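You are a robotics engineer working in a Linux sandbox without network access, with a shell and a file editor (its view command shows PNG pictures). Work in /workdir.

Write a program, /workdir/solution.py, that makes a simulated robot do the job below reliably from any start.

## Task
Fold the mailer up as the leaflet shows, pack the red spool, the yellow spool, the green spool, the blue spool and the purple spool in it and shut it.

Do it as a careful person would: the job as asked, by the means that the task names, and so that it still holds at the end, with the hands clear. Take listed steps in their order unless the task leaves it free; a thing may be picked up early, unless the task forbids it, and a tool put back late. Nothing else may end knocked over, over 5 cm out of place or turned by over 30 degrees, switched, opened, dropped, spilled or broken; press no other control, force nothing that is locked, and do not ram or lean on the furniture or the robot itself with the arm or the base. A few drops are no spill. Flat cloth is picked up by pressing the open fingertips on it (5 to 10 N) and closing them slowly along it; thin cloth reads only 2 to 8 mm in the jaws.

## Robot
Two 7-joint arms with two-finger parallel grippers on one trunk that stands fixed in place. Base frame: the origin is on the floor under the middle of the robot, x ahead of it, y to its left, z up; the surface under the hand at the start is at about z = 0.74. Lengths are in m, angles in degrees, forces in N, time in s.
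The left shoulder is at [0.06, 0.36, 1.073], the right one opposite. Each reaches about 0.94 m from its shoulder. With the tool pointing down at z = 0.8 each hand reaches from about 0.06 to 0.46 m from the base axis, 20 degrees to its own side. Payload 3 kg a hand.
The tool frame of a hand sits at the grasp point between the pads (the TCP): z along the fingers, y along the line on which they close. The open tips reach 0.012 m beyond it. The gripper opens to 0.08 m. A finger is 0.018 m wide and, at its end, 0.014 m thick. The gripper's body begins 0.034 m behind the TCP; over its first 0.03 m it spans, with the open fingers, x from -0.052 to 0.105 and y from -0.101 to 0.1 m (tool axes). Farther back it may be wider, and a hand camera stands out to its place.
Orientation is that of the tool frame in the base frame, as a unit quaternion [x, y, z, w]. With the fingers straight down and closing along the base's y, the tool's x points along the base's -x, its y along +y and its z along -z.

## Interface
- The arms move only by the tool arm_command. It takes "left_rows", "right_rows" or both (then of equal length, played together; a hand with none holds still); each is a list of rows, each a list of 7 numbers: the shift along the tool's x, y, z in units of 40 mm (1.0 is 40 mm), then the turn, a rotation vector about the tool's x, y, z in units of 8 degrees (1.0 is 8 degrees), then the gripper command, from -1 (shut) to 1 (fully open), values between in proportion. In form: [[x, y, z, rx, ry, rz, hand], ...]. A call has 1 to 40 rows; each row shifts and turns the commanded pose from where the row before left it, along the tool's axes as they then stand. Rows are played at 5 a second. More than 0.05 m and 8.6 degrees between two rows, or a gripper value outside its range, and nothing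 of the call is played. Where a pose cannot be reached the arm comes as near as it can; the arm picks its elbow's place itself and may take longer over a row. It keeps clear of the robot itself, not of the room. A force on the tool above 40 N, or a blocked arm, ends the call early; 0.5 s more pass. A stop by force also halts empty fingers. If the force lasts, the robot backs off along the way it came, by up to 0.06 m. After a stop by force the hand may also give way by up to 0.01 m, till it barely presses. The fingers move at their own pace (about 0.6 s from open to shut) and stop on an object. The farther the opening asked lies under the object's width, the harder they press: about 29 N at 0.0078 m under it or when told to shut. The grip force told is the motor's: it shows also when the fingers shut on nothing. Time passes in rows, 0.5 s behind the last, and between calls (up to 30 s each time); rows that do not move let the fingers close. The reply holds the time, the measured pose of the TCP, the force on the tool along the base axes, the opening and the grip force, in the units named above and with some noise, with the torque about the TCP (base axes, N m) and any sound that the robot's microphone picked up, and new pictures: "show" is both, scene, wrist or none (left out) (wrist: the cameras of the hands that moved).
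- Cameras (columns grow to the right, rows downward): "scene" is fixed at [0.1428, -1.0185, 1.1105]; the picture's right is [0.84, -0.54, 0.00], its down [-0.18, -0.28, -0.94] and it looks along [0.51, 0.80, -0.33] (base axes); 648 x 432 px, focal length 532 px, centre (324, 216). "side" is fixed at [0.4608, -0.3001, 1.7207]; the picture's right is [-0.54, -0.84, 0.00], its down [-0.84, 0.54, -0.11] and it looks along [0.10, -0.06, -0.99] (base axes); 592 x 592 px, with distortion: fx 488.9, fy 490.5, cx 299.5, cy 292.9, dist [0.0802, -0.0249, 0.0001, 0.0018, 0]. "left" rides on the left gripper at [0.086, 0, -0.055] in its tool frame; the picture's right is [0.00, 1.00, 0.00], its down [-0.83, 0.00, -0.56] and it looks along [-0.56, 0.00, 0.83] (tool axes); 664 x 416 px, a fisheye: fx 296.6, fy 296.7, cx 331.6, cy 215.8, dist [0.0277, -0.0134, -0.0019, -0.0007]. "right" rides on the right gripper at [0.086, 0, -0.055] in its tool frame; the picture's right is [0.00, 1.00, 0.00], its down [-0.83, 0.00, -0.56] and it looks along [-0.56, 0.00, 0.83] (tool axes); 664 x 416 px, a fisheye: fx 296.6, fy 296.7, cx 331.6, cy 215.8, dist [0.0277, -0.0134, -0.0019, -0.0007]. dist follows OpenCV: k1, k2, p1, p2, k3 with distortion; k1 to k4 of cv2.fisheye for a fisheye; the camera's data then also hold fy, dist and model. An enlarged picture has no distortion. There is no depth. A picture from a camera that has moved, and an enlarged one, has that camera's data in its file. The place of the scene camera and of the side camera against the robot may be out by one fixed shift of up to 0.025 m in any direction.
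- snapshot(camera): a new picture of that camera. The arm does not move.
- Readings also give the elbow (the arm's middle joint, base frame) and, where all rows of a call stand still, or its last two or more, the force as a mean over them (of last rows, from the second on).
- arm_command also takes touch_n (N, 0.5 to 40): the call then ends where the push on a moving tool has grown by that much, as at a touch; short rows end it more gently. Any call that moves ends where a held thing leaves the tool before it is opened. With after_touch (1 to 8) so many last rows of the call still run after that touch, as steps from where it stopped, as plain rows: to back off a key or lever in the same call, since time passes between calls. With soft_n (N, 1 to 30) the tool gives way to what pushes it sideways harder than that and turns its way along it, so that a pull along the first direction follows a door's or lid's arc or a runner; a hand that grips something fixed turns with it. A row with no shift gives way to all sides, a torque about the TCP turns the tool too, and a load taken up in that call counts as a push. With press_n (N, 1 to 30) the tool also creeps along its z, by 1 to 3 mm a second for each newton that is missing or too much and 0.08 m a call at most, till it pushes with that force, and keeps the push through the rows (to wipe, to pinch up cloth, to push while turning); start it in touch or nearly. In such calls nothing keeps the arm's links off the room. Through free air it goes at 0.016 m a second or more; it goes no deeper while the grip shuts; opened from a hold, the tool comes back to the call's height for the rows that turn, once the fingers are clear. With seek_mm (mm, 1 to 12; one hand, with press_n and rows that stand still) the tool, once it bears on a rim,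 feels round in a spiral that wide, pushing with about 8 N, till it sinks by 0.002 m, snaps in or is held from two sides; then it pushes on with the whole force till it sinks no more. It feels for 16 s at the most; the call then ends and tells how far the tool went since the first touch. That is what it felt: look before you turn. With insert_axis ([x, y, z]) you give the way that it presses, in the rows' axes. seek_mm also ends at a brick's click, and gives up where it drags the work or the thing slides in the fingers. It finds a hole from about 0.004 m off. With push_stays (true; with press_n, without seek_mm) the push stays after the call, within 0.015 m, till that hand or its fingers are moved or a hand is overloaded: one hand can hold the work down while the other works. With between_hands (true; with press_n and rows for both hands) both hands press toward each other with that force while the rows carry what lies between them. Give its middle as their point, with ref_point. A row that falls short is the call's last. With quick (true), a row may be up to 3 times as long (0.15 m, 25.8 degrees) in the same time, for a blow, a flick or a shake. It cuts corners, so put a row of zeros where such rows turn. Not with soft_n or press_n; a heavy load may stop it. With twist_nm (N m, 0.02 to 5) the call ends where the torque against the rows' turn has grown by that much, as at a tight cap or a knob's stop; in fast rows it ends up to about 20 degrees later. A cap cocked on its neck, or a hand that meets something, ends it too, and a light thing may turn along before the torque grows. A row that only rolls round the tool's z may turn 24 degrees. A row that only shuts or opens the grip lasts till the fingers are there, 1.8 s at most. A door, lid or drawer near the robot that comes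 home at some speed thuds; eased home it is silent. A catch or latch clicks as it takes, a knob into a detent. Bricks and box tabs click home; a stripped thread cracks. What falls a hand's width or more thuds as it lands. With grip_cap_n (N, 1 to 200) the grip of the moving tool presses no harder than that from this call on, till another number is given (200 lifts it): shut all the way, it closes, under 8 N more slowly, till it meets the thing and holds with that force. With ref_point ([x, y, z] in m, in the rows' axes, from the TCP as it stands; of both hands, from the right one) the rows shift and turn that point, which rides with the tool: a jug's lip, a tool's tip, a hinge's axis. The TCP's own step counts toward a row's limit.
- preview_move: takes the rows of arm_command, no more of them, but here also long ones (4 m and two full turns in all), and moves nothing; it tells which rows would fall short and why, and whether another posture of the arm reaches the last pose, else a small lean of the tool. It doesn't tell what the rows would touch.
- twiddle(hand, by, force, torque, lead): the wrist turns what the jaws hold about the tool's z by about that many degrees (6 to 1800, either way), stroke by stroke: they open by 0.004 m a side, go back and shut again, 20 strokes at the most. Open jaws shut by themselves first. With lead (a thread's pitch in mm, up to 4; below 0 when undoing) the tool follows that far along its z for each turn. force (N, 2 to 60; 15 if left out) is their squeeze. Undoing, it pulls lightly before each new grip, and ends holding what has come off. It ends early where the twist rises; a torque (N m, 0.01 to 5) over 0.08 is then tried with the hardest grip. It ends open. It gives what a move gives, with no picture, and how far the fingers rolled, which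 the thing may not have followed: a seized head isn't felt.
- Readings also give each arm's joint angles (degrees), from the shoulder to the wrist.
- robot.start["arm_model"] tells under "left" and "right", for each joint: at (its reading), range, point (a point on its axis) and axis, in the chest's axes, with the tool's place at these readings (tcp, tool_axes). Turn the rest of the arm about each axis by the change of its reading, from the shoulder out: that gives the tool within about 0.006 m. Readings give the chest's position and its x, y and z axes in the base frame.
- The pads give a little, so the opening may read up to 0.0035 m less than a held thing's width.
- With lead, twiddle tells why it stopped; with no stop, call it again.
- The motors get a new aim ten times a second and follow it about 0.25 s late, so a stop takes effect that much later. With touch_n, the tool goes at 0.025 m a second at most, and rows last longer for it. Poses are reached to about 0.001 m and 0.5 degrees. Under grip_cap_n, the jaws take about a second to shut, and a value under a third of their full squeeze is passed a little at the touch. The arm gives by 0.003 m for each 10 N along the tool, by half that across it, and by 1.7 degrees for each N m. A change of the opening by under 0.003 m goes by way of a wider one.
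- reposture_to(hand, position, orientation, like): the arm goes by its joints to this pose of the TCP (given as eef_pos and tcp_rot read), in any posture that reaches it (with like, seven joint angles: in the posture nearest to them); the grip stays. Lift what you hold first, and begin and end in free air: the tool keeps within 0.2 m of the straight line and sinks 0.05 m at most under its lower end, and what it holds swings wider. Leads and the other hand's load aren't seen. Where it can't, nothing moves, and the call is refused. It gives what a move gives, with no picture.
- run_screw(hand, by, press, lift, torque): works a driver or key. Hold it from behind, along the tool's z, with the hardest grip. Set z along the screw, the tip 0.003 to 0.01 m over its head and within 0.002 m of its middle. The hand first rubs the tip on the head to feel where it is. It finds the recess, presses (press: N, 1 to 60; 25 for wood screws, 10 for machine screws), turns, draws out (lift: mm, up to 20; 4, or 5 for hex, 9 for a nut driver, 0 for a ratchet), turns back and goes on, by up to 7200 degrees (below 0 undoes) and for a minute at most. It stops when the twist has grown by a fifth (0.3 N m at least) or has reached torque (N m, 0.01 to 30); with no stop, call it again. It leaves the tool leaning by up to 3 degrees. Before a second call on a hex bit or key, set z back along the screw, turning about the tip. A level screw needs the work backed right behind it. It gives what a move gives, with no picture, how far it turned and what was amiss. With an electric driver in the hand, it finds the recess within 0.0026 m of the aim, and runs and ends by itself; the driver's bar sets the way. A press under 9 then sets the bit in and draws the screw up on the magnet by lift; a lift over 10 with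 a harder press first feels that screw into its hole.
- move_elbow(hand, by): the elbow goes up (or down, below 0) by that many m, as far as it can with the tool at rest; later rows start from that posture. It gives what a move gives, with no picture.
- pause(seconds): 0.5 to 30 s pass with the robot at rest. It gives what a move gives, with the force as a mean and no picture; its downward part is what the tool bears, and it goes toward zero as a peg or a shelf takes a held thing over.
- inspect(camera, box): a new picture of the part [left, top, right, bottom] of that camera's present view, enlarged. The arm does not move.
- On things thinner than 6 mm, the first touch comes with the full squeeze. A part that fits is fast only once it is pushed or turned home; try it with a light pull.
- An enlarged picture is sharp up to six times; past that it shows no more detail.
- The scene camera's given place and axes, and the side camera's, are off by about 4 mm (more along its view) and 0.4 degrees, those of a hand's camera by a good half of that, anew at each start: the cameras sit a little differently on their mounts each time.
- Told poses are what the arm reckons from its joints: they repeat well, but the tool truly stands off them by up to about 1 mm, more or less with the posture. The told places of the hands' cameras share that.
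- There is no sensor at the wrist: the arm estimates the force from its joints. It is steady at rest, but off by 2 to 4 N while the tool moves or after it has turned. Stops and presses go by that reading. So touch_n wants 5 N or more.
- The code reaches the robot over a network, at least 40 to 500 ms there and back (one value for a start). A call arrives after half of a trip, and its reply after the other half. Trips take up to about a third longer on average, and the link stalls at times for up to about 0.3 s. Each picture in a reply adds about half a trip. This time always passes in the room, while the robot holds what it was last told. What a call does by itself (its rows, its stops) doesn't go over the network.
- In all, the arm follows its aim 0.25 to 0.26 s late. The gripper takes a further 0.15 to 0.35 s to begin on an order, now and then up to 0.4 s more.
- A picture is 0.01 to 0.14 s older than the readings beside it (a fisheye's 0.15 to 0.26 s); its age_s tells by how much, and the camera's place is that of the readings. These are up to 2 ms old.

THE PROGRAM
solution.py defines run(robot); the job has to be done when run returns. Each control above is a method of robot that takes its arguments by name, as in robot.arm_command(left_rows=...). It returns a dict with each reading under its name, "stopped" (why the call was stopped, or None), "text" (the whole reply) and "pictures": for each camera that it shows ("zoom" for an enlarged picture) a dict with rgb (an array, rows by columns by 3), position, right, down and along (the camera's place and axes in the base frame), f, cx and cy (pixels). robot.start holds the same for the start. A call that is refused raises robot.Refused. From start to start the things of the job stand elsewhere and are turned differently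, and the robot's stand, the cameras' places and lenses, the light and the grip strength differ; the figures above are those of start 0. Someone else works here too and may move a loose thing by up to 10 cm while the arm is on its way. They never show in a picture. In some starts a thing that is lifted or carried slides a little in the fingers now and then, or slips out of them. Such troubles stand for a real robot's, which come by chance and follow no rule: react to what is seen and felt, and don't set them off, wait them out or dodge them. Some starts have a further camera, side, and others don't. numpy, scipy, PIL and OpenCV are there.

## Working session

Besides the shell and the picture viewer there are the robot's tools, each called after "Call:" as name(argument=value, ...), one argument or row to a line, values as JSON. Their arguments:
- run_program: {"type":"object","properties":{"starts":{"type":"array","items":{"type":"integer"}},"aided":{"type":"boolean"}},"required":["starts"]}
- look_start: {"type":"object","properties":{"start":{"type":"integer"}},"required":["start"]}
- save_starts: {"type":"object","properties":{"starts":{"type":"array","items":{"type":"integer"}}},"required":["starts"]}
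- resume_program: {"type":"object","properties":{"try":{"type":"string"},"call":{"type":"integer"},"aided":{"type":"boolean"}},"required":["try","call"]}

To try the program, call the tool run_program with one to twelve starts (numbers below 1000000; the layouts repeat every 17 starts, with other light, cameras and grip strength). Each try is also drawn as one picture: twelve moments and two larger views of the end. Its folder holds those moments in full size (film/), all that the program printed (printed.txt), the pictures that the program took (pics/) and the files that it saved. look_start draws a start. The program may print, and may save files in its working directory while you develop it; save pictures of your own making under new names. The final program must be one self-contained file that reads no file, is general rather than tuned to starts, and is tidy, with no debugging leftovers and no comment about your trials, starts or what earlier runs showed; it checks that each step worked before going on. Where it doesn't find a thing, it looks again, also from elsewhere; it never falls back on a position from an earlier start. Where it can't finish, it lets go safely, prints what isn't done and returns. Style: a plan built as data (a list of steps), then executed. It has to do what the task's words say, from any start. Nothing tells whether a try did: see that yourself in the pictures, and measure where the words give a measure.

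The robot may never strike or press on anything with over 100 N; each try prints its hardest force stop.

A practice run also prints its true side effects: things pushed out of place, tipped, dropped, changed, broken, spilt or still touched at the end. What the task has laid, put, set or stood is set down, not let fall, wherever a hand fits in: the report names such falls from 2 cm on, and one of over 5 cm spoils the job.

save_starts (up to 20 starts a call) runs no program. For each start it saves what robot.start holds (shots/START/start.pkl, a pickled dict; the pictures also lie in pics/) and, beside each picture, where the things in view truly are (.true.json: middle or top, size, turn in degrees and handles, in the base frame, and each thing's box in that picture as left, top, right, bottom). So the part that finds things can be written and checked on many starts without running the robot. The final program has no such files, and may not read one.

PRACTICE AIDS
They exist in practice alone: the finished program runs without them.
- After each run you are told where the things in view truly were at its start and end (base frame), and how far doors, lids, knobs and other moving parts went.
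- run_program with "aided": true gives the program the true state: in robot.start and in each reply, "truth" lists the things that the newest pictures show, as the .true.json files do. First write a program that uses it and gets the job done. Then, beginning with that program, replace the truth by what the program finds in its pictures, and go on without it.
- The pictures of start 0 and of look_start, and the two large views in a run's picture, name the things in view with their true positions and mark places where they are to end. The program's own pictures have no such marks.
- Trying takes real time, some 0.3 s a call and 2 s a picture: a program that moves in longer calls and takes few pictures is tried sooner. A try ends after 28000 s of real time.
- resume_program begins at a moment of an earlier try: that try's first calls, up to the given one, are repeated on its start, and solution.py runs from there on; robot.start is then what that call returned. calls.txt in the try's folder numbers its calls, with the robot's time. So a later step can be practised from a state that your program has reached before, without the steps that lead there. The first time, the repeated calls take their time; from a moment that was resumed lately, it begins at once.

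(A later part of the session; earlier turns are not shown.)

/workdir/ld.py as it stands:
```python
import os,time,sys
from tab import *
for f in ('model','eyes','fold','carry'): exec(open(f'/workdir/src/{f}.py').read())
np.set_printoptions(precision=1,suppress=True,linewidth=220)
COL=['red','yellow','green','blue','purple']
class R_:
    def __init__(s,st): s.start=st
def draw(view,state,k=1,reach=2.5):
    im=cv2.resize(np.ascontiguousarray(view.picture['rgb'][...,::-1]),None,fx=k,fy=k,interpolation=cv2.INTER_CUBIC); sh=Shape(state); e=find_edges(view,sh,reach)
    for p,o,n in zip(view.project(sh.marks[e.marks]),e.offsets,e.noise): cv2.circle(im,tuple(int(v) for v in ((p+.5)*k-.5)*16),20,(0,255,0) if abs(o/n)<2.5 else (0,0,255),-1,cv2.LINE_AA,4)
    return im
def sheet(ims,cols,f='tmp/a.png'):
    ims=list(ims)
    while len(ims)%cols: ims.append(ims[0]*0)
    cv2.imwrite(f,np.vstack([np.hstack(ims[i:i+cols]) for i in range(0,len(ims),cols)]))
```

```bash
cd /workdir && cat src/fold.py
```

```text
# ---------------------------------------------------------------- folding the tray

OVER_TRAY, OVER_LID = 65, 215         # safe heights for the fingertips
SKIM = 0.4                            # a fingertip that pushes the card's edge stays this far off the table
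UNWOUND, ELBOW_OUT = [0, 0, 0, 160, 0, 20, -80], [-65, 50, 75, 145, -70, 42, -28]    # postures of the right arm


def unwind_wrist(job):
    """Work near the right shoulder can turn that wrist over, which shortens the arm's reach."""
    arms = job.arms
    if abs(arms.twist()) > 105:
        arms.travel({"left": ASIDE["left"]}, OVER_TRAY)
        arms.travel({"right": aim((380, -340, 130), 90, (-12, 0))}, 130)
        arms.reposture(UNWOUND)


def hold(job, hand, x, y, other, lean=12):
    """Press the card on the table with one hand, while the other hand goes to the aim other.

    The right elbow is swung out for this, so that the left wrist gets past that forearm.
    """
    arms, s = job.arms, SIDE[hand]

    def at(z, pace, lean=lean):
        return job.frame.aim((s * x, y, z), 90 * s, (lean * s, 0), pace=pace, contact=(FINGER_HALF * s, 0))

    arms.travel({hand: at(105, FAST, 12), OTHER[hand]: job.frame.aim((-s * 150, 0, 105), -90 * s)}, OVER_TRAY)
    if hand == "right" and arms.twist() > -45:
        arms.reposture(ELBOW_OUT)
    job.look(*HANDS)
    arms.travel({hand: at(7, BRISK), OTHER[hand]: other}, 0)
    arms.go(hand, at(0, CREEP), at(-5, SLOW))


def fold_side(job, hand):
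    """Catch the side's edge with a fingertip, lift it, then get under it and push it well past upright."""
    arms, s, name, length = job.arms, SIDE[hand], hand + " side", 45

    def at(out, z, pace=EASY):
        lean = s * np.interp(out, [-14, 5], [12, 0]), 0
        return job.frame.aim((s * (91.5 + out), 0, z), 90 * s, lean, pace=pace, contact=(-s * FINGER_HALF, 0))

    hold(job, OTHER[hand], 55, 0, at(length + 7, OVER_TRAY, FAST))
    job.look(hand, loose=[name])
    if job.angles[name] < 15:
        level, bite = arms.feel_table({hand: at(length + 6, 0)})[hand] + SKIM, length - 5
        arms.go(hand, *[at(length + 6, level)] * 2,
                *(at(bite * cos(a), bite * sin(a) + level, SLOW) for a in (0, *range(0, 56, 5))),
                *(at((length + 5) * cos(a), length * sin(a) - 5) for a in (43, 27)))
    arms.go(hand, at(length + 5, 3),
            *(at((length - 2) * cos(a), length * sin(a) - 10) for a in range(20, 91, 10)),
            *(at(35 * cos(a) + 1.4 * sin(a), 1.4 + 35 * sin(a) - 1.4 * cos(a)) for a in np.linspace(97, 142, 7)))
    arms.wait(4)
    arms.go(hand, *(at(35 * cos(a), 35 * sin(a)) for a in (120, 100, 80, 50)), at(length, OVER_TRAY, FAST))
    job.look(hand, loose=[name], expect={name: 79})
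    job.require(job.angles[name] > 45, f"the {name} doesn't stand")


# How an ear is swept: its end of the side, where the finger pushes it, how far the hand turns with it, its last lean
# outward, its first and last lean toward the lid, how far the ear is swept, and where it springs back to.
Sweep = namedtuple("Sweep", "end radius z follow outward leans angle rest")
SWEEPS = {"back": Sweep(1, 43, 18, 0, 0, (0, 12), 165, 90), "front": Sweep(-1, 33, 14, 50, 15, (8, -4), 113, 70)}


def fold_ears(job, hand):
    """Sweep a side's two ears round their corners, pushing low down so that the side stays upright."""
    arms, s = job.arms, SIDE[hand]
    ears = {f"{hand} {end} ear": sweep for end, sweep in SWEEPS.items()}

    def at(sweep, a, z=None, pace=EASY):
        e, turned = sweep.end, np.clip(a, 0, sweep.follow)
        inward, outward = sweep.radius * sin(a) - 1.4 * cos(a), sweep.radius * cos(a) + 1.4 * sin(a)
        corner = turn(s * e * turned * UP) @ [s * FINGER_HALF * np.clip((a - turned - 90) / 20, -1, 1), -e * FINGER, 0]
        lean = s * np.interp(a, [70, 130], [13, sweep.outward]), np.interp(a, [45, 95], sweep.leans)
        return job.frame.aim((s * (91.5 - inward), e * (63.2 + outward), z or sweep.z), s * (90 + e * turned), lean,
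                             pace=pace, contact=corner[:2])

    beside = job.frame.aim((s * 115, 0, 95), s * 90)
    hold(job, OTHER[hand], 68, 0, beside)
    job.look(hand)
    for name, sweep in ears.items():
        arms.travel({hand: at(sweep, -27, pace=BRISK)}, 72)
        arms.go(hand, *(at(sweep, a) for a in np.linspace(0, sweep.angle, 8)))
        arms.wait(2)
        arms.go(hand, *(at(sweep, a) for a in np.linspace(sweep.angle, 45, 5)[1:]), at(sweep, 45, 72, FAST))
    arms.go(hand, beside)
    job.look(*HANDS, loose=list(ears), expect={name: sweep.rest for name, sweep in ears.items()})
    for name, sweep in ears.items():
        job.require(job.angles[name] > sweep.rest - 30, f"the {name} isn't folded in")


def lift_front(job):
    """Lift the blank's front edge with a fingertip, so that it stays off the table."""
    arms = job.arms

    def at(out, z, pace=SLOW):
        return job.frame.aim((-20, -66.5 - out, z), -90, pace=pace, contact=(0, FINGER))

    hold(job, "right", 76, 30, at(115, OVER_TRAY, FAST), lean=4)
    for strokes in range(5):
        job.look("left", loose=["front wall", "wall top"])
        length, slope = job.front_edge()
        if slope > 11:
            return
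        job.require(strokes < 4, "the front wall lies flat")
        level = arms.feel_table({"left": at(length + 6, 0)})["left"] + SKIM
        arc = [(90.5 - 0.05 * a, max(a, slope - 4)) for a in (0, *range(0, 61, 3))]
        arms.go("left", *[at(length + 6, level)] * 2,
                *(at(r * cos(a), r * sin(a) + level, 6 if a else SLOW) for r, a in arc),
                *(at((length + 8) * cos(a), length * sin(a) - 5, EASY) for a in (50, 35, 20)), at(115, OVER_TRAY, FAST))
        job.angles.update({"front wall": 20, "wall top": 8})


def roll_front(job):
    """Curl the front over the ears with one finger, and pinch the inner wall against the outer one.

    The front is bent to a hook first, and pressed level before it is quite upright: else it throws the ears inward.
    """
    arms = job.arms

    def leading(y, z, pace=8):
        return job.frame.aim((-6, y - FINGER - 21, z), -90, opening=42, pace=pace)

    def trailing(y, z, opening):
        return job.frame.aim((-6, y + opening / 2, z), -90, opening=opening, pace=SLOW)

    hold(job, "right", 75, 108, leading(-180, OVER_TRAY, FAST))
    job.look("left")
    length, slope = job.front_edge()
    y, z = -66.5 - length * cos(slope), max(length * sin(slope) - 11, 2)
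    curl = (y, z), (-138, 38), (-121, 50), (-105, 56), (-84, 66), (-61, 68), (-42, 62)
    arms.travel({"left": leading(y - 15, z, BRISK)}, 0)
    arms.go("left", *(leading(*point) for point in curl if point[0] >= y))
    job.look(*HANDS, expect={"front wall": 76, "wall top": 68, "inner wall": 12,
                             "left front ear": 86, "right front ear": 86})
    down = (-73, 44, 38), (-72, 40, 38), (-68.5, 28, 38), (-68, 21, 31), (-68, 7, 31)
    arms.go("left", leading(-37, 52, SLOW), leading(-36, 45, SLOW), *(trailing(*point) for point in down))
    for _ in range(3):
        arms.go("left", *[trailing(-69, 7, 24)] * 3, *[trailing(-64, 7, 0)] * 4)
        if arms.opening("left") < 11.5:
            break
    job.require(7 < arms.opening("left") < 11.5, "the inner wall isn't rolled in")


def seat_front(job):
    """Press on the rolled wall till its tabs are home in the floor's slots."""
    arms = job.arms

    def at(z, pace=SLOW, opening=0):
        return job.frame.aim((-6, -63, z), -90, opening=opening, pace=pace)

    arms.go("left", *[at(8, opening=30)] * 3, at(OVER_TRAY, BRISK, 30))
    arms.travel({"left": at(OVER_TRAY, FAST)}, OVER_TRAY)
    job.look("left", expect={name: 90 for name in TRAY})
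    arms.go("left", at(54, EASY), at(38))
    height = arms.measured("left")[2]
    arms.go("left", at(OVER_TRAY, EASY))
    job.require(45 < height < 49.8, "the front wall isn't seated")


TRAY = ["front wall", "wall top", "inner wall",
        *(f"{hand} {name}" for hand in HANDS for name in ("side", "front ear", "back ear"))]


# ---------------------------------------------------------------- folding the lid

def raise_lid(job):
    """Tip the tray by its front wall, so that a finger gets under the lid, and swing the lid up."""
    arms = job.arms

    def wall(z, opening=0, tilt=0, pace=SLOW):
        point = -40, -67.9 + 4.8 * cos(tilt) - z * sin(tilt), z * cos(tilt) + 4.8 * sin(tilt)
        return job.frame.aim(point, -90, (0, -tilt), opening, pace)

    def under(a, x=56, pace=20):
        point = x, 66.5 + 180 * cos(a) + FINGER * min(1, a / 50), 180 * sin(a)
        return job.frame.aim(point, 90, (38, 0), pace=pace, contact=(-FINGER_HALF, 0))

    arms.travel({"left": wall(70, 34, pace=FAST), "right": under(17, 112, FAST)}, OVER_TRAY)
    job.look("left")
    arms.travel({"left": wall(8, 34, pace=BRISK)}, 0)
    arms.go("left", wall(5, 34), *[wall(5)] * 5, *(wall(5, tilt=a) for a in np.linspace(0, 17, 9)))
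    arms.go("right", under(17, pace=EASY))
    arms.move({"right": [under(a) for a in np.linspace(18, 32, 9)],
               "left": [*(wall(5, tilt=a) for a in np.linspace(17, 0, 9)), wall(-5)]})
    arms.go("right", *(under(a) for a in range(35, 111, 5)))
    arms.wait(2.5)
    arms.go("right", *(under(a) for a in range(100, 44, -11)), under(45, 170, FAST))
    arms.go("left", wall(5), *[wall(5, 34)] * 3, wall(70, 34, pace=BRISK))
    view_lid(job, expect={"back wall": 50, "lid": 7})
    job.require(job.angles["back wall"] > 28, "the back wall isn't up")


def view_lid(job, **options):
    """Look at the open box from both sides."""
    job.arms.travel({hand: job.frame.aim((SIDE[hand] * 170, 70, OVER_LID), SIDE[hand] * 50, opening=60)
                     for hand in HANDS}, 0)
    job.look(*HANDS, loose=["back wall", "lid"], **options)


def lid_axes(back, lid):
    """The middle of the lid's hinge, the way out along the lid, and the way its inside faces."""
    out = np.array([0, cos(back + lid), sin(back + lid)])
    return np.array([0, 66.5 + 45.5 * cos(back), 1.4 + 45.5 * sin(back)]), out, np.cross(ACROSS, out)


class Fold(namedtuple("Fold", "frame point along out inward slant yaw")):
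    """A crease in the air: a point of it, its direction, the way out along the flat panel and the way it folds."""

    def aim(self, angle, radius, opening, ahead=0.0, pace=EASY):
        """Jaws astride the panel as it stands at this angle, reaching in at a slant from the crease's end."""
        panel = self.out * cos(angle) + self.inward * sin(angle)
        normal = self.inward * cos(angle) - self.out * sin(angle)
        z = -self.along * cos(self.slant) - panel * sin(self.slant)
        x = panel * cos(self.slant) - self.along * sin(self.slant)
        tip = self.frame.to_base(self.point + radius * panel + ahead * normal)
        return aim_along(tip, self.frame.axes @ np.c_[x, np.cross(z, x), z], self.yaw, opening, pace)

    def swing(self, start, end):
        return [self.aim(a, 26, 0) for a in np.linspace(start, end, abs(end - start) // 7 + 2)[1:]]


def fold_wings_and_flap(job):
    """Crease the wings and the flap, one hand at a time, while the other hand steadies the lid by a wing."""
    arms = job.arms
    hinge, out, inward = lid_axes(job.angles["back wall"], job.angles["lid"])
    wings = {hand: Fold(job.frame, hinge + 80 * out + 87 * s * ACROSS, out, s * ACROSS, inward, 55, 30 * s)
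             for hand, s in SIDE.items()}
    flap = Fold(job.frame, hinge + 123 * out + 48 * ACROSS, ACROSS, out, inward, 55, -20)

    def let_go(hand):
        return [*[wings[hand].aim(0, -16, 34, 9)] * 3, wings[hand].aim(0, 55, 34, 9)]

    def take_flat(wing):
        return [wing.aim(0, 70, 60, pace=FAST), wing.aim(0, 48, 60), wing.aim(0, 26, 60), *[wing.aim(0, 26, 0)] * 5]

    def press_on_lid(wing):
        return [wing.aim(0, 55, 34, 9, FAST), wing.aim(0, 25, 34, 9), wing.aim(0, -16, 34, 9, 6),
                *[wing.aim(0, -16, 0, 1.5)] * 5]

    flat = [hand for hand in ("right", "left") if job.angles[hand + " wing"] < 40]
    arms.move({hand: take_flat(wing) if hand in flat else press_on_lid(wing) for hand, wing in wings.items()})
    job.require(min(map(arms.opening, HANDS)) > 1, "a wing isn't in the jaws")
    for hand in flat:
        wing = wings[hand]
        arms.go(hand, *wing.swing(0, 112))
        arms.wait(2)
        arms.go(hand, *wing.swing(112, 66), *[wing.aim(66, 26, 25)] * 3, wing.aim(66, 55, 25),
                *(wing.aim(a, 55, 34, 9) for a in np.linspace(66, 0, 10)[1:-1]), *press_on_lid(wing))
        job.angles[hand + " wing"] = 102
    over = let_go("right")[-1]
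    over[:3] += 95 * job.frame.axes @ out
    arms.go("right", *let_go("right"), changed(over, pace=FAST), flap.aim(0, 62, 44, pace=FAST), flap.aim(0, 26, 44),
            *[flap.aim(0, 26, 0)] * 5)
    job.require(arms.opening("right") > 1, "the flap isn't in the jaws")
    arms.go("right", *flap.swing(0, 104))
    arms.go("right", *flap.swing(104, 55))
    arms.go("left", *let_go("left"))
    arms.go("right", *[flap.aim(55, 26, 25)] * 3, flap.aim(55, 75, 25))
    view_lid(job, expect={"flap": 54})


# ---------------------------------------------------------------- shutting

def shut(job):
    """Swing the lid over with the right hand, tuck the flap in with the left, and press the lid home."""
    arms, jaw_line = job.arms, np.array([-sin(15), cos(15)])

    def behind(back, lid, along, pace=EASY, opening=80):
        """The front finger against the outside of the lid."""
        hinge, out, inward = lid_axes(back, lid)
        return job.frame.aim(hinge + along * out - 3 * inward + 32 * ACROSS, 105, 25 * jaw_line, opening, pace,
                             contact=-(opening / 2 + FINGER) * jaw_line)

    def astride(ajar, gap, above=0, pace=SLOW):
        """The front finger on the lid, the rear finger gap behind the back wall."""
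        z = 48.4 + (68.5 - gap) * np.tan(np.radians(ajar)) + above
        return job.frame.aim((29, gap, z), 105, 25 * jaw_line, 80, pace, contact=-40 * jaw_line)

    def steady(z, pace, y=-68):
        return job.frame.aim((-108, y, z), 0, (0, -37), 80, pace)

    def tuck(ajar, droop, along=27, pace=SLOW):
        y = 66.5 - 123 * cos(ajar) - along * cos(droop) - 1.4 * sin(droop)
        z = 46.9 + 123 * sin(ajar) - along * sin(droop) + 1.4 * cos(droop)
        return job.frame.aim((-15, y, z), 0, (0, -23), 76, pace, contact=(0, FINGER_HALF))

    view_lid(job)
    resting = job.angles["back wall"], job.angles["lid"], 110
    start = behind(*resting, FAST, 0)
    start[:3] += job.frame.axes @ [0, 32, 0]
    arms.travel({"right": changed(start, z=OVER_LID), "left": steady(56, BRISK)}, 85)
    arms.go("left", steady(40, SLOW))
    arms.go("right", start, *(behind(*stage, 20, 0) for stage in np.linspace(resting, (85, 14, 97), 7)),
            *[behind(85, 14, 97, FAST)] * 3, *(behind(90, lid, 90) for lid in np.linspace(15, 53, 8)))
    arms.go("left", steady(52, SLOW, -72), steady(60, BRISK, -110), job.frame.aim((-15, -112, 75), 0, (0, -23), 76))
    arms.trim("left")
    job.look("left", expect={"back wall": 91, "lid": 50})
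    arms.go("right", astride(30, 4), astride(20, 4), astride(20, 0))
    arms.go("left", tuck(21, 0, 42, EASY), *(tuck(21, droop) for droop in range(5, 96, 15)))
    arms.move({"left": [tuck(17, 98, 25), tuck(13, 102, 19)], "right": [astride(16, 0), astride(11, 0)]})
    arms.go("left", job.frame.aim((-15, -100, 60), 0, (0, -23), 76, EASY))
    arms.go("right", astride(10, 3), astride(3, 3))
    job.require(arms.force("right")[2] < 18, "the flap stands on the front wall")
    arms.go("right", astride(0, 4, -2))
    arms.wait(3)
    arms.go("right", astride(0, 6, 10), astride(0, 10, 70, BRISK))
    view_lid(job, expect={"back wall": 88, "lid": 92, "flap": 88})
    job.require(job.angles["back wall"] + job.angles["lid"] > 175, "the lid stands ajar")
```

```bash
cd /workdir && cat src/carry.py && cat src/eyes.py
```

```text
# ---------------------------------------------------------------- moving spools

def grip_yaw(job, hand, colour, wanted):
    """The yaw near wanted at which the open fingers have room on both sides of the spool."""
    taken = job.cluttered | job.spool_cells(but=colour)
    if job.angles["front wall"] > 45:
        taken |= cover(job.frame, PANELS["floor"].outline)
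    room, place = room_from(taken), job.spools[colour]

    def merit(yaw):
        fingers = [room[cell_of(place + reach * np.array([-sin(yaw), cos(yaw)]))] for reach in (-44, 44)]
        return min(*fingers, 26) - abs(yaw - wanted) / 30

    return max(SIDE[hand] * np.arange(-15, 121, 15), key=merit)


def pick(job, hand, colour, yaw):
    """Look at a spool from close above it, and take it."""
    arms = job.arms
    for _ in range(4):
        place = job.spools[colour]
        arms.travel({hand: aim((*place, 75), grip_yaw(job, hand, colour, yaw), opening=64)}, 75)
        job.require(colour in job.look_at_spools(hand), f"the {colour} spool isn't to be seen")
        if apart(place, job.spools[colour]) < 12:
            break
    over = aim((*job.spools[colour], 40), arms.aim[hand][3], opening=64)
    arms.go(hand, over, changed(over, z=6, pace=EASY), *[changed(over, z=6, opening=12)] * 4)
    job.picked[hand] = colour, arms.aim[hand]
    require_held(job, hand, colour)


def has_spool(arms, hand):
    return arms.aim[hand][6] == 12 and 17 < arms.opening(hand) < 46


def require_held(job, hand, colour):
    job.require(has_spool(job.arms, hand), f"the {colour} spool isn't in the jaws")


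def put(job, hand, colour, way, goal):
    """Carry the spool by way of these aims, set it down at the aim goal and let go."""
    arms = job.arms
    height = way[-1][2]
    arms.go(hand, changed(arms.aim[hand], z=way[0][2], pace=BRISK), *(changed(a, opening=12) for a in way))
    require_held(job, hand, colour)
    goal = changed(goal, opening=12, pace=SLOW)
    arms.go(hand, changed(goal, z=goal[2] + 12, pace=BRISK), goal, *[changed(goal, opening=45)] * 3,
            changed(goal, z=max(height, 75), opening=45, pace=BRISK))


def park(job, colour, needed):
    """Set a spool down at the nearest free place off the needed cells."""
    place = job.spools[colour]
    hand = "left" if reaches("left", place) and place[1] > job.frame.origin[1] else "right"
    cells = np.moveaxis(GRID, -1, 0)
    on_table = (cells[0] > job.spot.origin[0] - 55) & (cells[1] > min(y for _, y in job.spools.values()) - 8)
    free = (on_table & reaches(hand, cells) & (reaches("left", cells) | (cells[1] < job.spot.origin[1]))
            & (room_from(needed) > 40) & (room_from(job.cluttered | job.spool_cells(but=colour)) > 58))
    job.require(free.any(), f"there is no free place for the {colour} spool")
    goal = GRID[free][np.argmin(distance_from(place)[free])]
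    job.arms.travel({OTHER[hand]: ASIDE[OTHER[hand]]}, OVER_TRAY)
    pick(job, hand, colour, 45 * SIDE[hand])
    goal = aim(goal + 6 * UP, job.arms.aim[hand][3])
    put(job, hand, colour, [changed(goal, z=54)], goal)
    job.spools[colour] = goal[:2]
    job.look_at_spools(hand)


def pack(job, colour, x, y, yaw):
    """Put a spool at its place in the box."""
    place = job.spools[colour]
    hand = "left" if reaches("left", place) and job.frame.from_base([*place, 0])[0] < 0 else "right"
    s = SIDE[hand]
    pick(job, hand, colour, s * yaw)
    way = [job.frame.aim((s * 205, -10, 64), s * yaw), job.frame.aim((x, y, 64), s * yaw)]
    put(job, hand, colour, way, job.frame.aim((x, y, 6 + CARD), s * yaw))
    seen = job.look_at_spools(hand)
    job.look(hand)
    job.arms.go(hand, job.frame.aim((s * 240, -10, 80), s * yaw, opening=64))
    job.require(colour in seen and job.is_packed(colour), f"the {colour} spool isn't in the box")


# ---------------------------------------------------------------- moving the blank

ASIDE = {"left": aim((520, 200, OVER_LID), -55, opening=70), "right": aim((590, -620, OVER_LID), 55, opening=70)}
WORK_ROOM = mirrored((150, -66), (145, 120), (134, 222), (80, 284))    # what folding needs free of tall things
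HAND_ROOM = [(-165, -265), (165, -265), (165, 190), (245, 190), (245, 500), (-165, 500)]    # ... and of spools

# Where a hand can bear on the flat blank's edge: the point, the yaw that faces it, and the opening.
Touch = namedtuple("Touch", "point yaw opening")
GRIPS = [(Touch((-136.5, 0), -90, 70), Touch((136.5, 0), 90, 70)),
         (Touch((-87.2, -143), -90, 0), Touch((87.2, -143), 90, 0)),
         (Touch((0, -165), 0, 76), Touch((0, 271), 180, 76))]
SHOVES = [Touch((s * 136, 44), s * 90, 70) for s in (-1, 1)]


def choose_spot(job):
    """Where both hands reach all round the blank, and nothing stands in their way.

    The blank's front points well to the left of the right shoulder, so that the left hand has room there.
    """

    def cost(frame):
        def distance(hand, *point):
            return apart(frame.to_base((*point, 0)), SHOULDER[hand])

        x, y = frame.origin[:2] - SHOULDER["right"]
        strains = distance("left", -45, 215) - 860, 220 - distance("right", 0, -225), 322 - distance("right", 70, -105)
        return (np.sum(cover(frame, WORK_ROOM) & job.cluttered) * 4 + np.maximum(strains, 0) @ (8, 8, 2)
                + apart(frame.origin, (475, -180)) + 4 * abs(np.degrees(np.arctan2(y, x)) - 23 - frame.heading))

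    return min((Frame(x, y, heading) for x in range(435, 476, 10) for y in range(-280, -129, 10)
                for heading in range(-12, 7, 3)), key=cost)


def touching(frame, hand, touch, gap=0, z=0, pace=FAST):
    out = np.array([sin(touch.yaw), -cos(touch.yaw)])
    yaw = 90 * SIDE[hand] + wrap(frame.heading + touch.yaw - 90 * SIDE[hand])
    return aim(frame.to_base((*touch.point + (FINGER_HALF + gap) * out, z)), yaw, opening=touch.opening, pace=pace)


def can_grip(frame, grip):
    aims = {hand: touching(frame, hand, touch) for hand, touch in grip.items()}
    return all(reaches(hand, a) and abs(a[3] - 90 * SIDE[hand]) < 52 for hand, a in aims.items())


def way_between(start, goal, cluttered):
    """The blank's poses on its way. It goes toward the robot first; a wide turn is made where it has room."""
    swing = (goal.heading - start.heading + 130) % 360 - 130
    first = np.array([*start.to_base(MIDDLE)[:2], start.heading])
    last = np.array([*goal.to_base(MIDDLE)[:2], start.heading + swing])
    if abs(swing) > 55:
        cramped = np.maximum(0, 255 - room_from(cluttered & (GRID[..., 0] > 480)))
        pivot = GRID.reshape(-1, 3)[np.argmin(distance_from((535, -220)) + 5 * cramped), :2]
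        stops = [first, (*pivot, first[2]), (*pivot, last[2]), last]
    else:
        stops = [first, (min(first[0], last[0]), (first[1] + last[1]) / 2, first[2] + swing / 3), last]
    poses = [first]
    for stop in stops[1:]:
        poses += list(np.linspace(poses[-1], stop, int(np.linalg.norm((stop - poses[-1]) / (11, 11, 3))) + 2)[1:])
    return [Frame(*Frame(*pose).to_base(-MIDDLE)[:2], pose[2]) for pose in poses]


def plan_carries(frame, goal, cluttered):
    """The grips that bring the blank to the goal, each with the poses that it takes it through.

    Where the left hand can't reach the blank, the right hand shoves it over.
    """
    carries = []
    while len(carries) < 5 and (apart(frame.origin, goal.origin) > 9 or abs(wrap(frame.heading - goal.heading)) > 3):
        way = way_between(frame, goal, cluttered)
        grips = [dict(zip(HANDS, pair[::order])) for pair in GRIPS for order in (1, -1)]
        lengths = [next((i for i, pose in enumerate(way) if not can_grip(pose, grip)), len(way)) for grip in grips]
        if max(lengths) > 2:
            carries.append((grips[np.argmax(lengths)], way[:max(lengths)]))
        else:
            touch = min(SHOVES, key=lambda shove: frame.to_base((*shove.point, 0))[1])
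            way = [Frame(*frame.to_base(-far * sin(touch.yaw) * ACROSS)[:2], frame.heading) for far in range(0, 57, 8)]
            carries.append(({"right": touch}, way))
        frame = carries[-1][1][-1]
    return carries


def bring_blank(job):
    """Slide the blank to the work spot between the two hands, after setting aside the spools in its way."""
    arms = job.arms
    job.spot = choose_spot(job)
    for _ in range(20):
        unwind_wrist(job)
        carries = plan_carries(job.frame, job.spot, job.cluttered)
        needed = cover(job.spot, HAND_ROOM)
        for grip, way in carries:
            for pose in way:
                needed |= cover(pose, BLANK)
                for hand, touch in grip.items():
                    needed |= distance_from(touching(pose, hand, touch, -15)) < 55
        room = room_from(needed)
        in_the_way = [colour for colour, place in job.spools.items() if room[cell_of(place)] < 27]
        if in_the_way:
            park(job, max(in_the_way, key=lambda colour: job.spools[colour][1]), needed)
            continue
        if not carries:
            return
        grip, way = carries[0]
        arms.travel({**ASIDE, **{hand: touching(way[0], hand, touch, 8, 90) for hand, touch in grip.items()}}, 75)
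        job.look(*grip)
        error = job.frame.pose - way[0].pose
        if np.hypot(*error[:2]) > 10 or abs(wrap(error[2])) > 3:
            continue
        way = [Frame(*pose.pose + error * part) for pose, part in zip(way, np.linspace(1, 0, len(way)))]
        levels = arms.feel_table({hand: touching(way[0], hand, touch, 7) for hand, touch in grip.items()})
        stages = [(way[0], 7, SLOW), (way[0], 7, SLOW), (way[0], -2.5, 3), *((pose, -2.5, 6) for pose in way), (way[-1], 7, SLOW)]
        arms.move({hand: [*(touching(pose, hand, touch, gap, levels[hand] + SKIM + 0.2, pace) for pose, gap, pace in stages),
                          touching(way[-1], hand, touch, 8, 90)] for hand, touch in grip.items()})
        job.frame = way[-1]
        job.look(*grip)
    raise Trouble("the blank doesn't come to the work spot")


# ---------------------------------------------------------------- seeing

# Tints, as (log red/green, log green/blue) against that of the table's wood.
TINTS = {"wood": (0, 0), "grey": (-0.17, -0.27), "red": (0.38, -0.25), "yellow": (0.02, 0.26),
         "green": (-0.33, -0.18), "blue": (-0.25, -0.51), "purple": (-0.01, -0.5)}
# The gripper's parts besides its fingers, as boxes in its tool axes: body, plug, camera, wrist.
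HAND_BOXES = [((-30, -104, -100), (30, 104, -30)), ((-56, -36, -85), (-28, 36, -42)),
              ((40, -24, -95), (110, 24, -38)), ((-65, -65, -330), (65, 65, -100))]


class View:
    """A hand camera's picture, with the places of that camera and of the two hands."""

    def __init__(self, hand, picture, hands, wood=None):
        self.hand, self.picture, self.hands = hand, picture, hands
        rgb = np.float32(picture["rgb"])
        self.light = cv2.GaussianBlur(rgb.min(2), (0, 0), 0.7)
        tint = -np.diff(np.log(cv2.GaussianBlur(rgb, (0, 0), 1.3) + 4), axis=2)
        middle = tint[20:280:3, 120:540:3].reshape(-1, 2)
        warm = middle.sum(1) > np.percentile(middle.sum(1), 85) - 0.2
        self.wood = np.median(middle[warm], 0) if wood is None else wood
        self.kind = np.uint8(np.argmin([np.sum((tint - np.float32(self.wood + t)) ** 2, 2) for t in TINTS.values()], 0))
        self.kind[self.light > 165] = list(TINTS).index("grey")    # glare has no tint
        self.mount(np.zeros(6))

    def mount(self, error):
        """Set the camera's place, given its shift and turn on its mount."""
        told = np.c_[self.picture["right"], self.picture["down"], self.picture["along"]]
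        self.eye = 1000 * np.array(self.picture["position"]) - TABLE_Z * UP + told @ error[:3]
        self.axes = told @ turn(error[3:])

    def project(self, points):
        lens, seen = self.picture, (points - self.eye) @ self.axes
        off = np.hypot(seen[..., 0], seen[..., 1]) + 1e-9
        angle = np.minimum(np.arctan2(off, seen[..., 2]), 1.5)
        bent = angle * np.polyval([*lens["dist"][::-1], 1], angle ** 2)
        return seen[..., :2] * (bent / off)[..., None] * (lens["f"], lens["fy"]) + (lens["cx"], lens["cy"])

    def frames(self, pixels, margin=6):
        """Whether these pixels lie in the picture and in the fisheye's circle."""
        lens, height = self.picture, len(self.light)
        inside = np.hypot(pixels[..., 0] - lens["cx"], pixels[..., 1] - lens["cy"]) < lens["cx"] - 8 - margin
        return inside & (pixels[..., 1] > margin) & (pixels[..., 1] < height - margin)

    def shows(self, points, *kinds):
        """Whether the picture has one of these tints at each of the points."""
        pixels = self.project(points)
        framed = self.frames(pixels, 2)
        column, row = np.moveaxis((pixels * framed[..., None] + 0.5).astype(int), -1, 0)
        return framed & np.isin(list(TINTS), kinds)[self.kind[row, column]]

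    def hidden(self, points):
        """Whether a hand stands between the camera and each of the points."""
        hidden = np.zeros(len(points), bool)
        for hand, pose in self.hands.items():
            (tcp, axes), gap = tcp_of(pose), pose[6] / 2
            boxes = [((-11, s * (gap - 2), back), (11, s * (gap + thick), front))
                     for s in (-1, 1) for thick, back, front in ((17, -8, 14), (27, -36, -8))]
            start, ways = (self.eye - tcp) @ axes, (points - self.eye) @ axes + 1e-9
            for box in boxes + HAND_BOXES[:1 if hand == self.hand else None]:
                crossings = (np.array(box)[:, None] - start) / ways
                hidden |= np.maximum(crossings.min(0).max(1), 0) < np.minimum(crossings.max(0).min(1), 1)
        return hidden


Edges = namedtuple("Edges", "marks across pixels offsets noise")


def find_edges(view, shape, reach):
    """Seek the card's outline within reach mm of where the shape has it.

    Gives the marks on that outline, and for each the way across it in the picture, where it was found,
    how many pixels off that is (infinite for none), and how many pixels off it may well be.
    """
    marks = np.flatnonzero(view.frames(view.project(shape.marks)))
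    points = shape.marks[marks]
    far = np.linalg.norm(points - view.eye, axis=1)
    pixel = far / view.picture["f"]
    out = unit(np.cross(points - view.eye, shape.directions()[marks]))
    depths = np.array([shape.depth(view.eye, points + s * 0.4 * out) for s in (-1, 1)])
    out[depths[0] > depths[1]] *= -1
    keep = np.flatnonzero((abs(depths.min(0) - far) < 8) & np.isinf(depths.max(0)))
    keep = keep[np.isinf(shape.depth(view.eye, (points + 3.5 * pixel[:, None] * out)[keep])) & ~view.hidden(points[keep])]
    marks, points, out, pixel = marks[keep], points[keep], out[keep], pixel[keep]
    pixels = view.project(points)
    across = unit(view.project(points + out) - pixels)
    if not len(marks):
        return Edges(marks, across, pixels, pixel, pixel)

    limit = np.clip(reach / pixel, 2.5, 24)[:, None]
    steps = np.arange(-27, 27.1, 0.5)
    lines = np.float32(pixels[:, None] + steps[:, None] * across[:, None])
    light = cv2.remap(view.light, lines, None, cv2.INTER_LINEAR, borderMode=cv2.BORDER_REPLICATE)
    drop = np.roll(light, 2, 1) - np.roll(light, -2, 1)
    contrast = np.log((np.roll(light, 5, 1) + 8) / (np.roll(light, -5, 1) + 8))
    before, after = np.roll(drop, 1, 1), np.roll(drop, -1, 1)
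    peaks = (drop >= before) & (drop > after) & (abs(steps) <= limit) & (contrast > 0.25)
    best = np.arange(len(marks)), np.argmax(peaks * drop / (1 + (steps / limit) ** 2), 1)
    offsets = steps[best[1]] + 0.25 * (after - before)[best] / np.maximum(2 * drop - before - after, 1e-6)[best]
    offsets = np.where(peaks[best], offsets, 0)
    return Edges(marks, across, pixels + offsets[:, None] * across, np.where(peaks[best], offsets, np.inf),
                 np.hypot(0.5, 0.4 / pixel))


def fit(views, state, mounts, doubt, mount_doubt=0.0):
    """Fit the mailer's state, and the cameras' mounts, to the outlines in these views.

    doubt tells how far off each number of the state may be. Also gives the share of the outline that was found.
    """
    prior = np.r_[state, mounts["left"], mounts["right"]]
    doubt = np.r_[doubt, np.tile(np.multiply(mount_doubt, (2, 2, 3, 0.3, 0.3, 0.3)), 2)]
    guess, nudges = prior.copy(), np.diag(doubt)[doubt > 0]

    def unpack(numbers):
        errors = dict(zip(HANDS, numbers[-12:].reshape(2, 6)))
        for view in views:
            view.mount(errors[view.hand])
        return numbers[:-12], errors

    def misses(numbers):
        marks = Shape(unpack(numbers)[0]).marks
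        return np.concatenate([np.sum((e.pixels - view.project(marks[e.marks])) * e.across, 1) / e.noise
                               for view, e in zip(views, edges)])

    for reach in (10, 7, 4, 2.5, 2):
        shape = Shape(unpack(guess)[0])
        edges = [find_edges(view, shape, reach) for view in views]
        found, miss = np.concatenate([np.isfinite(e.offsets) for e in edges]), misses(guess)
        slopes = np.array([(miss - misses(guess + 0.01 * nudge)) / 0.01 for nudge in nudges]).T
        gone, step = (guess - prior)[doubt > 0] / doubt[doubt > 0], np.zeros(len(nudges))
        for tolerance in (reach * 1.5, reach, reach / 2, reach / 2):
            weighted = slopes.T * found / (1 + ((miss - slopes @ step) / tolerance) ** 2) / 6
            step = np.linalg.solve(weighted @ slopes + np.eye(len(step)), weighted @ miss - gone)
        guess += step @ nudges
    agreement = np.sum(found & (abs(misses(guess)) < 2.5)) / max(len(found), 30)
    return *unpack(guess), agreement


def search(views, state, span):
    """The poses within span of the state's at which the mailer best covers card, with bare wood round it."""
    frame, shape = Frame(*state[:3]), Shape(state)
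    inside = frame.from_base(shape.marks[::14])
    cells = np.stack(np.mgrid[-200:200:12, -220:320:12, 0:1], -1).reshape(-1, 3)
    gap = np.linalg.norm(cells[:, None] - frame.from_base(shape.marks[::4]), axis=2).min(1)
    around = cells[(gap > 6) & (gap < 30)][::2]
    outside = [around[np.isinf(shape.depth(view.eye, frame.to_base(around)))] for view in views]

    def merit(poses):
        def placed(points):
            c, s = cos(poses[:, 2:] - 90), sin(poses[:, 2:] - 90)
            x, y, z = points.T
            return np.stack([poses[:, :1] + c * x - s * y, poses[:, 1:2] + s * x + c * y, 0 * c + z], -1)

        return sum(view.shows(placed(inside), "grey").sum(1) - view.shows(placed(ring), "grey").sum(1)
                   for view, ring in zip(views, outside))

    def lattice(middle, half, step):
        axes = [m + s * np.arange(-(h // s), h // s + 1) for m, h, s in zip(middle, half, step)]
        return np.stack(np.meshgrid(*axes), -1).reshape(-1, 3)

    coarse = np.array([30, 30, 15])
    poses = lattice(state[:3], span, coarse)
    merits, best = merit(poses).astype(float), []
    for _ in range(4):
        pose = poses[np.argmax(merits)]
        merits[(np.hypot(*(poses - pose)[:, :2].T) < 70) & (abs(wrap(poses[:, 2] - pose[2])) < 40)] = -np.inf
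        for part in (2, 4, 8):
            near = lattice(pose, 2 * coarse / part, coarse / part)
            pose = near[np.argmax(merit(near))]
        best.append(pose)
    return best


def find_spools(views, colours):
    """Where the spools of these colours stand, of those that are seen."""
    radius = np.hypot(*np.mgrid[-10:11, -10:11]) * CELL
    disc, ring = radius < 17, (radius > 28) & (radius < 38)
    pattern = np.float32(disc / disc.sum() - 1.5 * ring / ring.sum())
    patch = np.stack(np.mgrid[-34:35, -34:35, 0:1], -1).reshape(-1, 3)
    middles, places = GRID + 11 * UP, {}
    for colour in colours:
        sightings = []
        for view in views:
            likeness = cv2.filter2D(np.float32(view.shows(middles, colour)), -1, pattern)
            if likeness.max() > 0.55:
                points = middles.reshape(-1, 3)[np.argmax(likeness)] + patch
                middle = points[view.shows(points, colour)].mean(0)
                sightings.append((likeness.max() - apart(middle, view.eye) / view.eye[2] / 4, *middle[:2]))
        if sightings:
            places[colour] = np.array(max(sightings)[1:])
    return places


def find_clutter(views, known):
    """The table's cells that aren't seen to be bare, leaving out the known ones and small stains."""
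    bare = known | np.all([np.any([view.shows(GRID + z * UP, "wood") for view in views], 0) for z in (0, 28)], 0)
    block = cv2.getStructuringElement(cv2.MORPH_ELLIPSE, (11, 11))
    return cv2.morphologyEx(cv2.medianBlur(np.uint8(~bare), 5), cv2.MORPH_OPEN, block) > 0
```

```bash
cd /workdir; cat rs; cat mk; cat ed.py; cat tr; cat lg; cat lk.py; ls runs | tail -30; nproc
```

```text
#!/usr/bin/env python3
# ./rs RUN 'step done prefix' nsteps ['extra code']  -> builds a resuming solution.py
import sys,pickle,glob,os,zlib
f=open(sorted(glob.glob(f'runs/{sys.argv[1]}*'))[-1]+'/jobs.pkl','rb')
while True:
    r=pickle.load(f)
    if r[0].startswith(sys.argv[2]): break
open('tmp/x.py','w').write(f'''
import zlib
SAVED=zlib.decompress({zlib.compress(pickle.dumps(r))!r})
def after(job): pass
{sys.argv[4] if len(sys.argv)>4 else ''}
def run(robot):
    try:
        job,i=revive(robot,SAVED); NOW['job']=job
        for s in PLAN[i:i+{sys.argv[3]}]:
            NOW['step']=s.name; log('##',s.name,CALLS[0]); unwind_wrist(job); s.act(job,*s.arguments)
            pickle.dump((s.name,CALLS[0],{{k:(v.pose if isinstance(v,Frame) else v) for k,v in vars(job).items() if k!='arms'}},job.arms.aim),open('jobs.pkl','ab'))
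        after(job)
    except Exception: log(traceback.format_exc()[-700:])
''')
os.system('./mk tmp/x.py'); print('resume at call',r[1])
#!/bin/sh
cd /workdir; cat src/core.py src/model.py src/eyes.py src/fold.py src/carry.py src/plan.py src/dev.py $1 > solution.py; python3 -c "exec(open('solution.py').read())"
def sub(f,a,b):
    f='/workdir/src/'+f+'.py'; s=open(f).read(); assert s.count(a)==1,(f,s.count(a),a); open(f,'w').write(s.replace(a,b))
def between(f,a,z,b):
    """replace from a up to (not including) z"""
    f='/workdir/src/'+f+'.py'; s=open(f).read(); assert s.count(a)==1,(f,s.count(a),a); i=s.index(a); j=s.index(z,i+1) if z else len(s); open(f,'w').write(s[:i]+b+s[j:])
#!/bin/bash
# troubles of a run: ./tr 041 [lines before]
for d in /workdir/runs/${1}*; do echo "== $(basename $d)"; sed 's/  */ /g; s/\[ /[/g; s/\. / /g; s/\.\]/]/g; s/(the readings are.*\[(/[(/; s/out of reach, approached as far as the arm can//' $d/log.txt | grep -v '^ STOP' | grep -B${2:-1} -E 'TROUBLE|Traceback' | grep -v '^--' | cut -c1-230 | head -${3:-12}; done
#!/bin/bash
cat $(ls -d /workdir/runs/${1}* | tail -1)/log.txt | sed 's/  */ /g; s/\[ /[/g; s/\. / /g; s/\.\]/]/g'
exec(open("ld.py").read())
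exec(open('src/plan.py').read())
AB={k:''.join(w[0] for w in k.split()) for k in CREASES}
def recs(run):
    f=open(sorted(glob.glob(f'runs/{run}*'))[-1]+'/looks.pkl','rb'); out=[]
    while True:
        try: out.append(pickle.load(f))
        except EOFError: return out
def V(r):
    p=dict(r['picture']); p['rgb']=cv2.imdecode(p['rgb'],1); v=View(r['hand'],p,r['hands'],r['wood']); v.mount(r['mount']); return v
PAL=np.uint8([(40,70,110),(200,200,200),(0,0,255),(0,255,255),(0,200,0),(255,0,0),(255,0,200)])
def bgr(v): return np.ascontiguousarray(v.picture['rgb'][...,::-1])
def sh(st): return ' '.join(f"{AB[k]}{v:.0f}" for k,v in zip(CREASES,st[3:]) if abs(v)>1.5)
040_start20
040_start31
041_start17
041_start19
041_start20
041_start21
041_start26
041_start31
042_start26
043_start26
044_start20
044_start26
044_start31
045_start26
046_start20
046_start26
046_start31
047_start20
047_start26
047_start31
048_start26
049_start26
050_start20
050_start28
050_start29
050_start31
051_start28
052_start28
053_start28
054_start28
2
```

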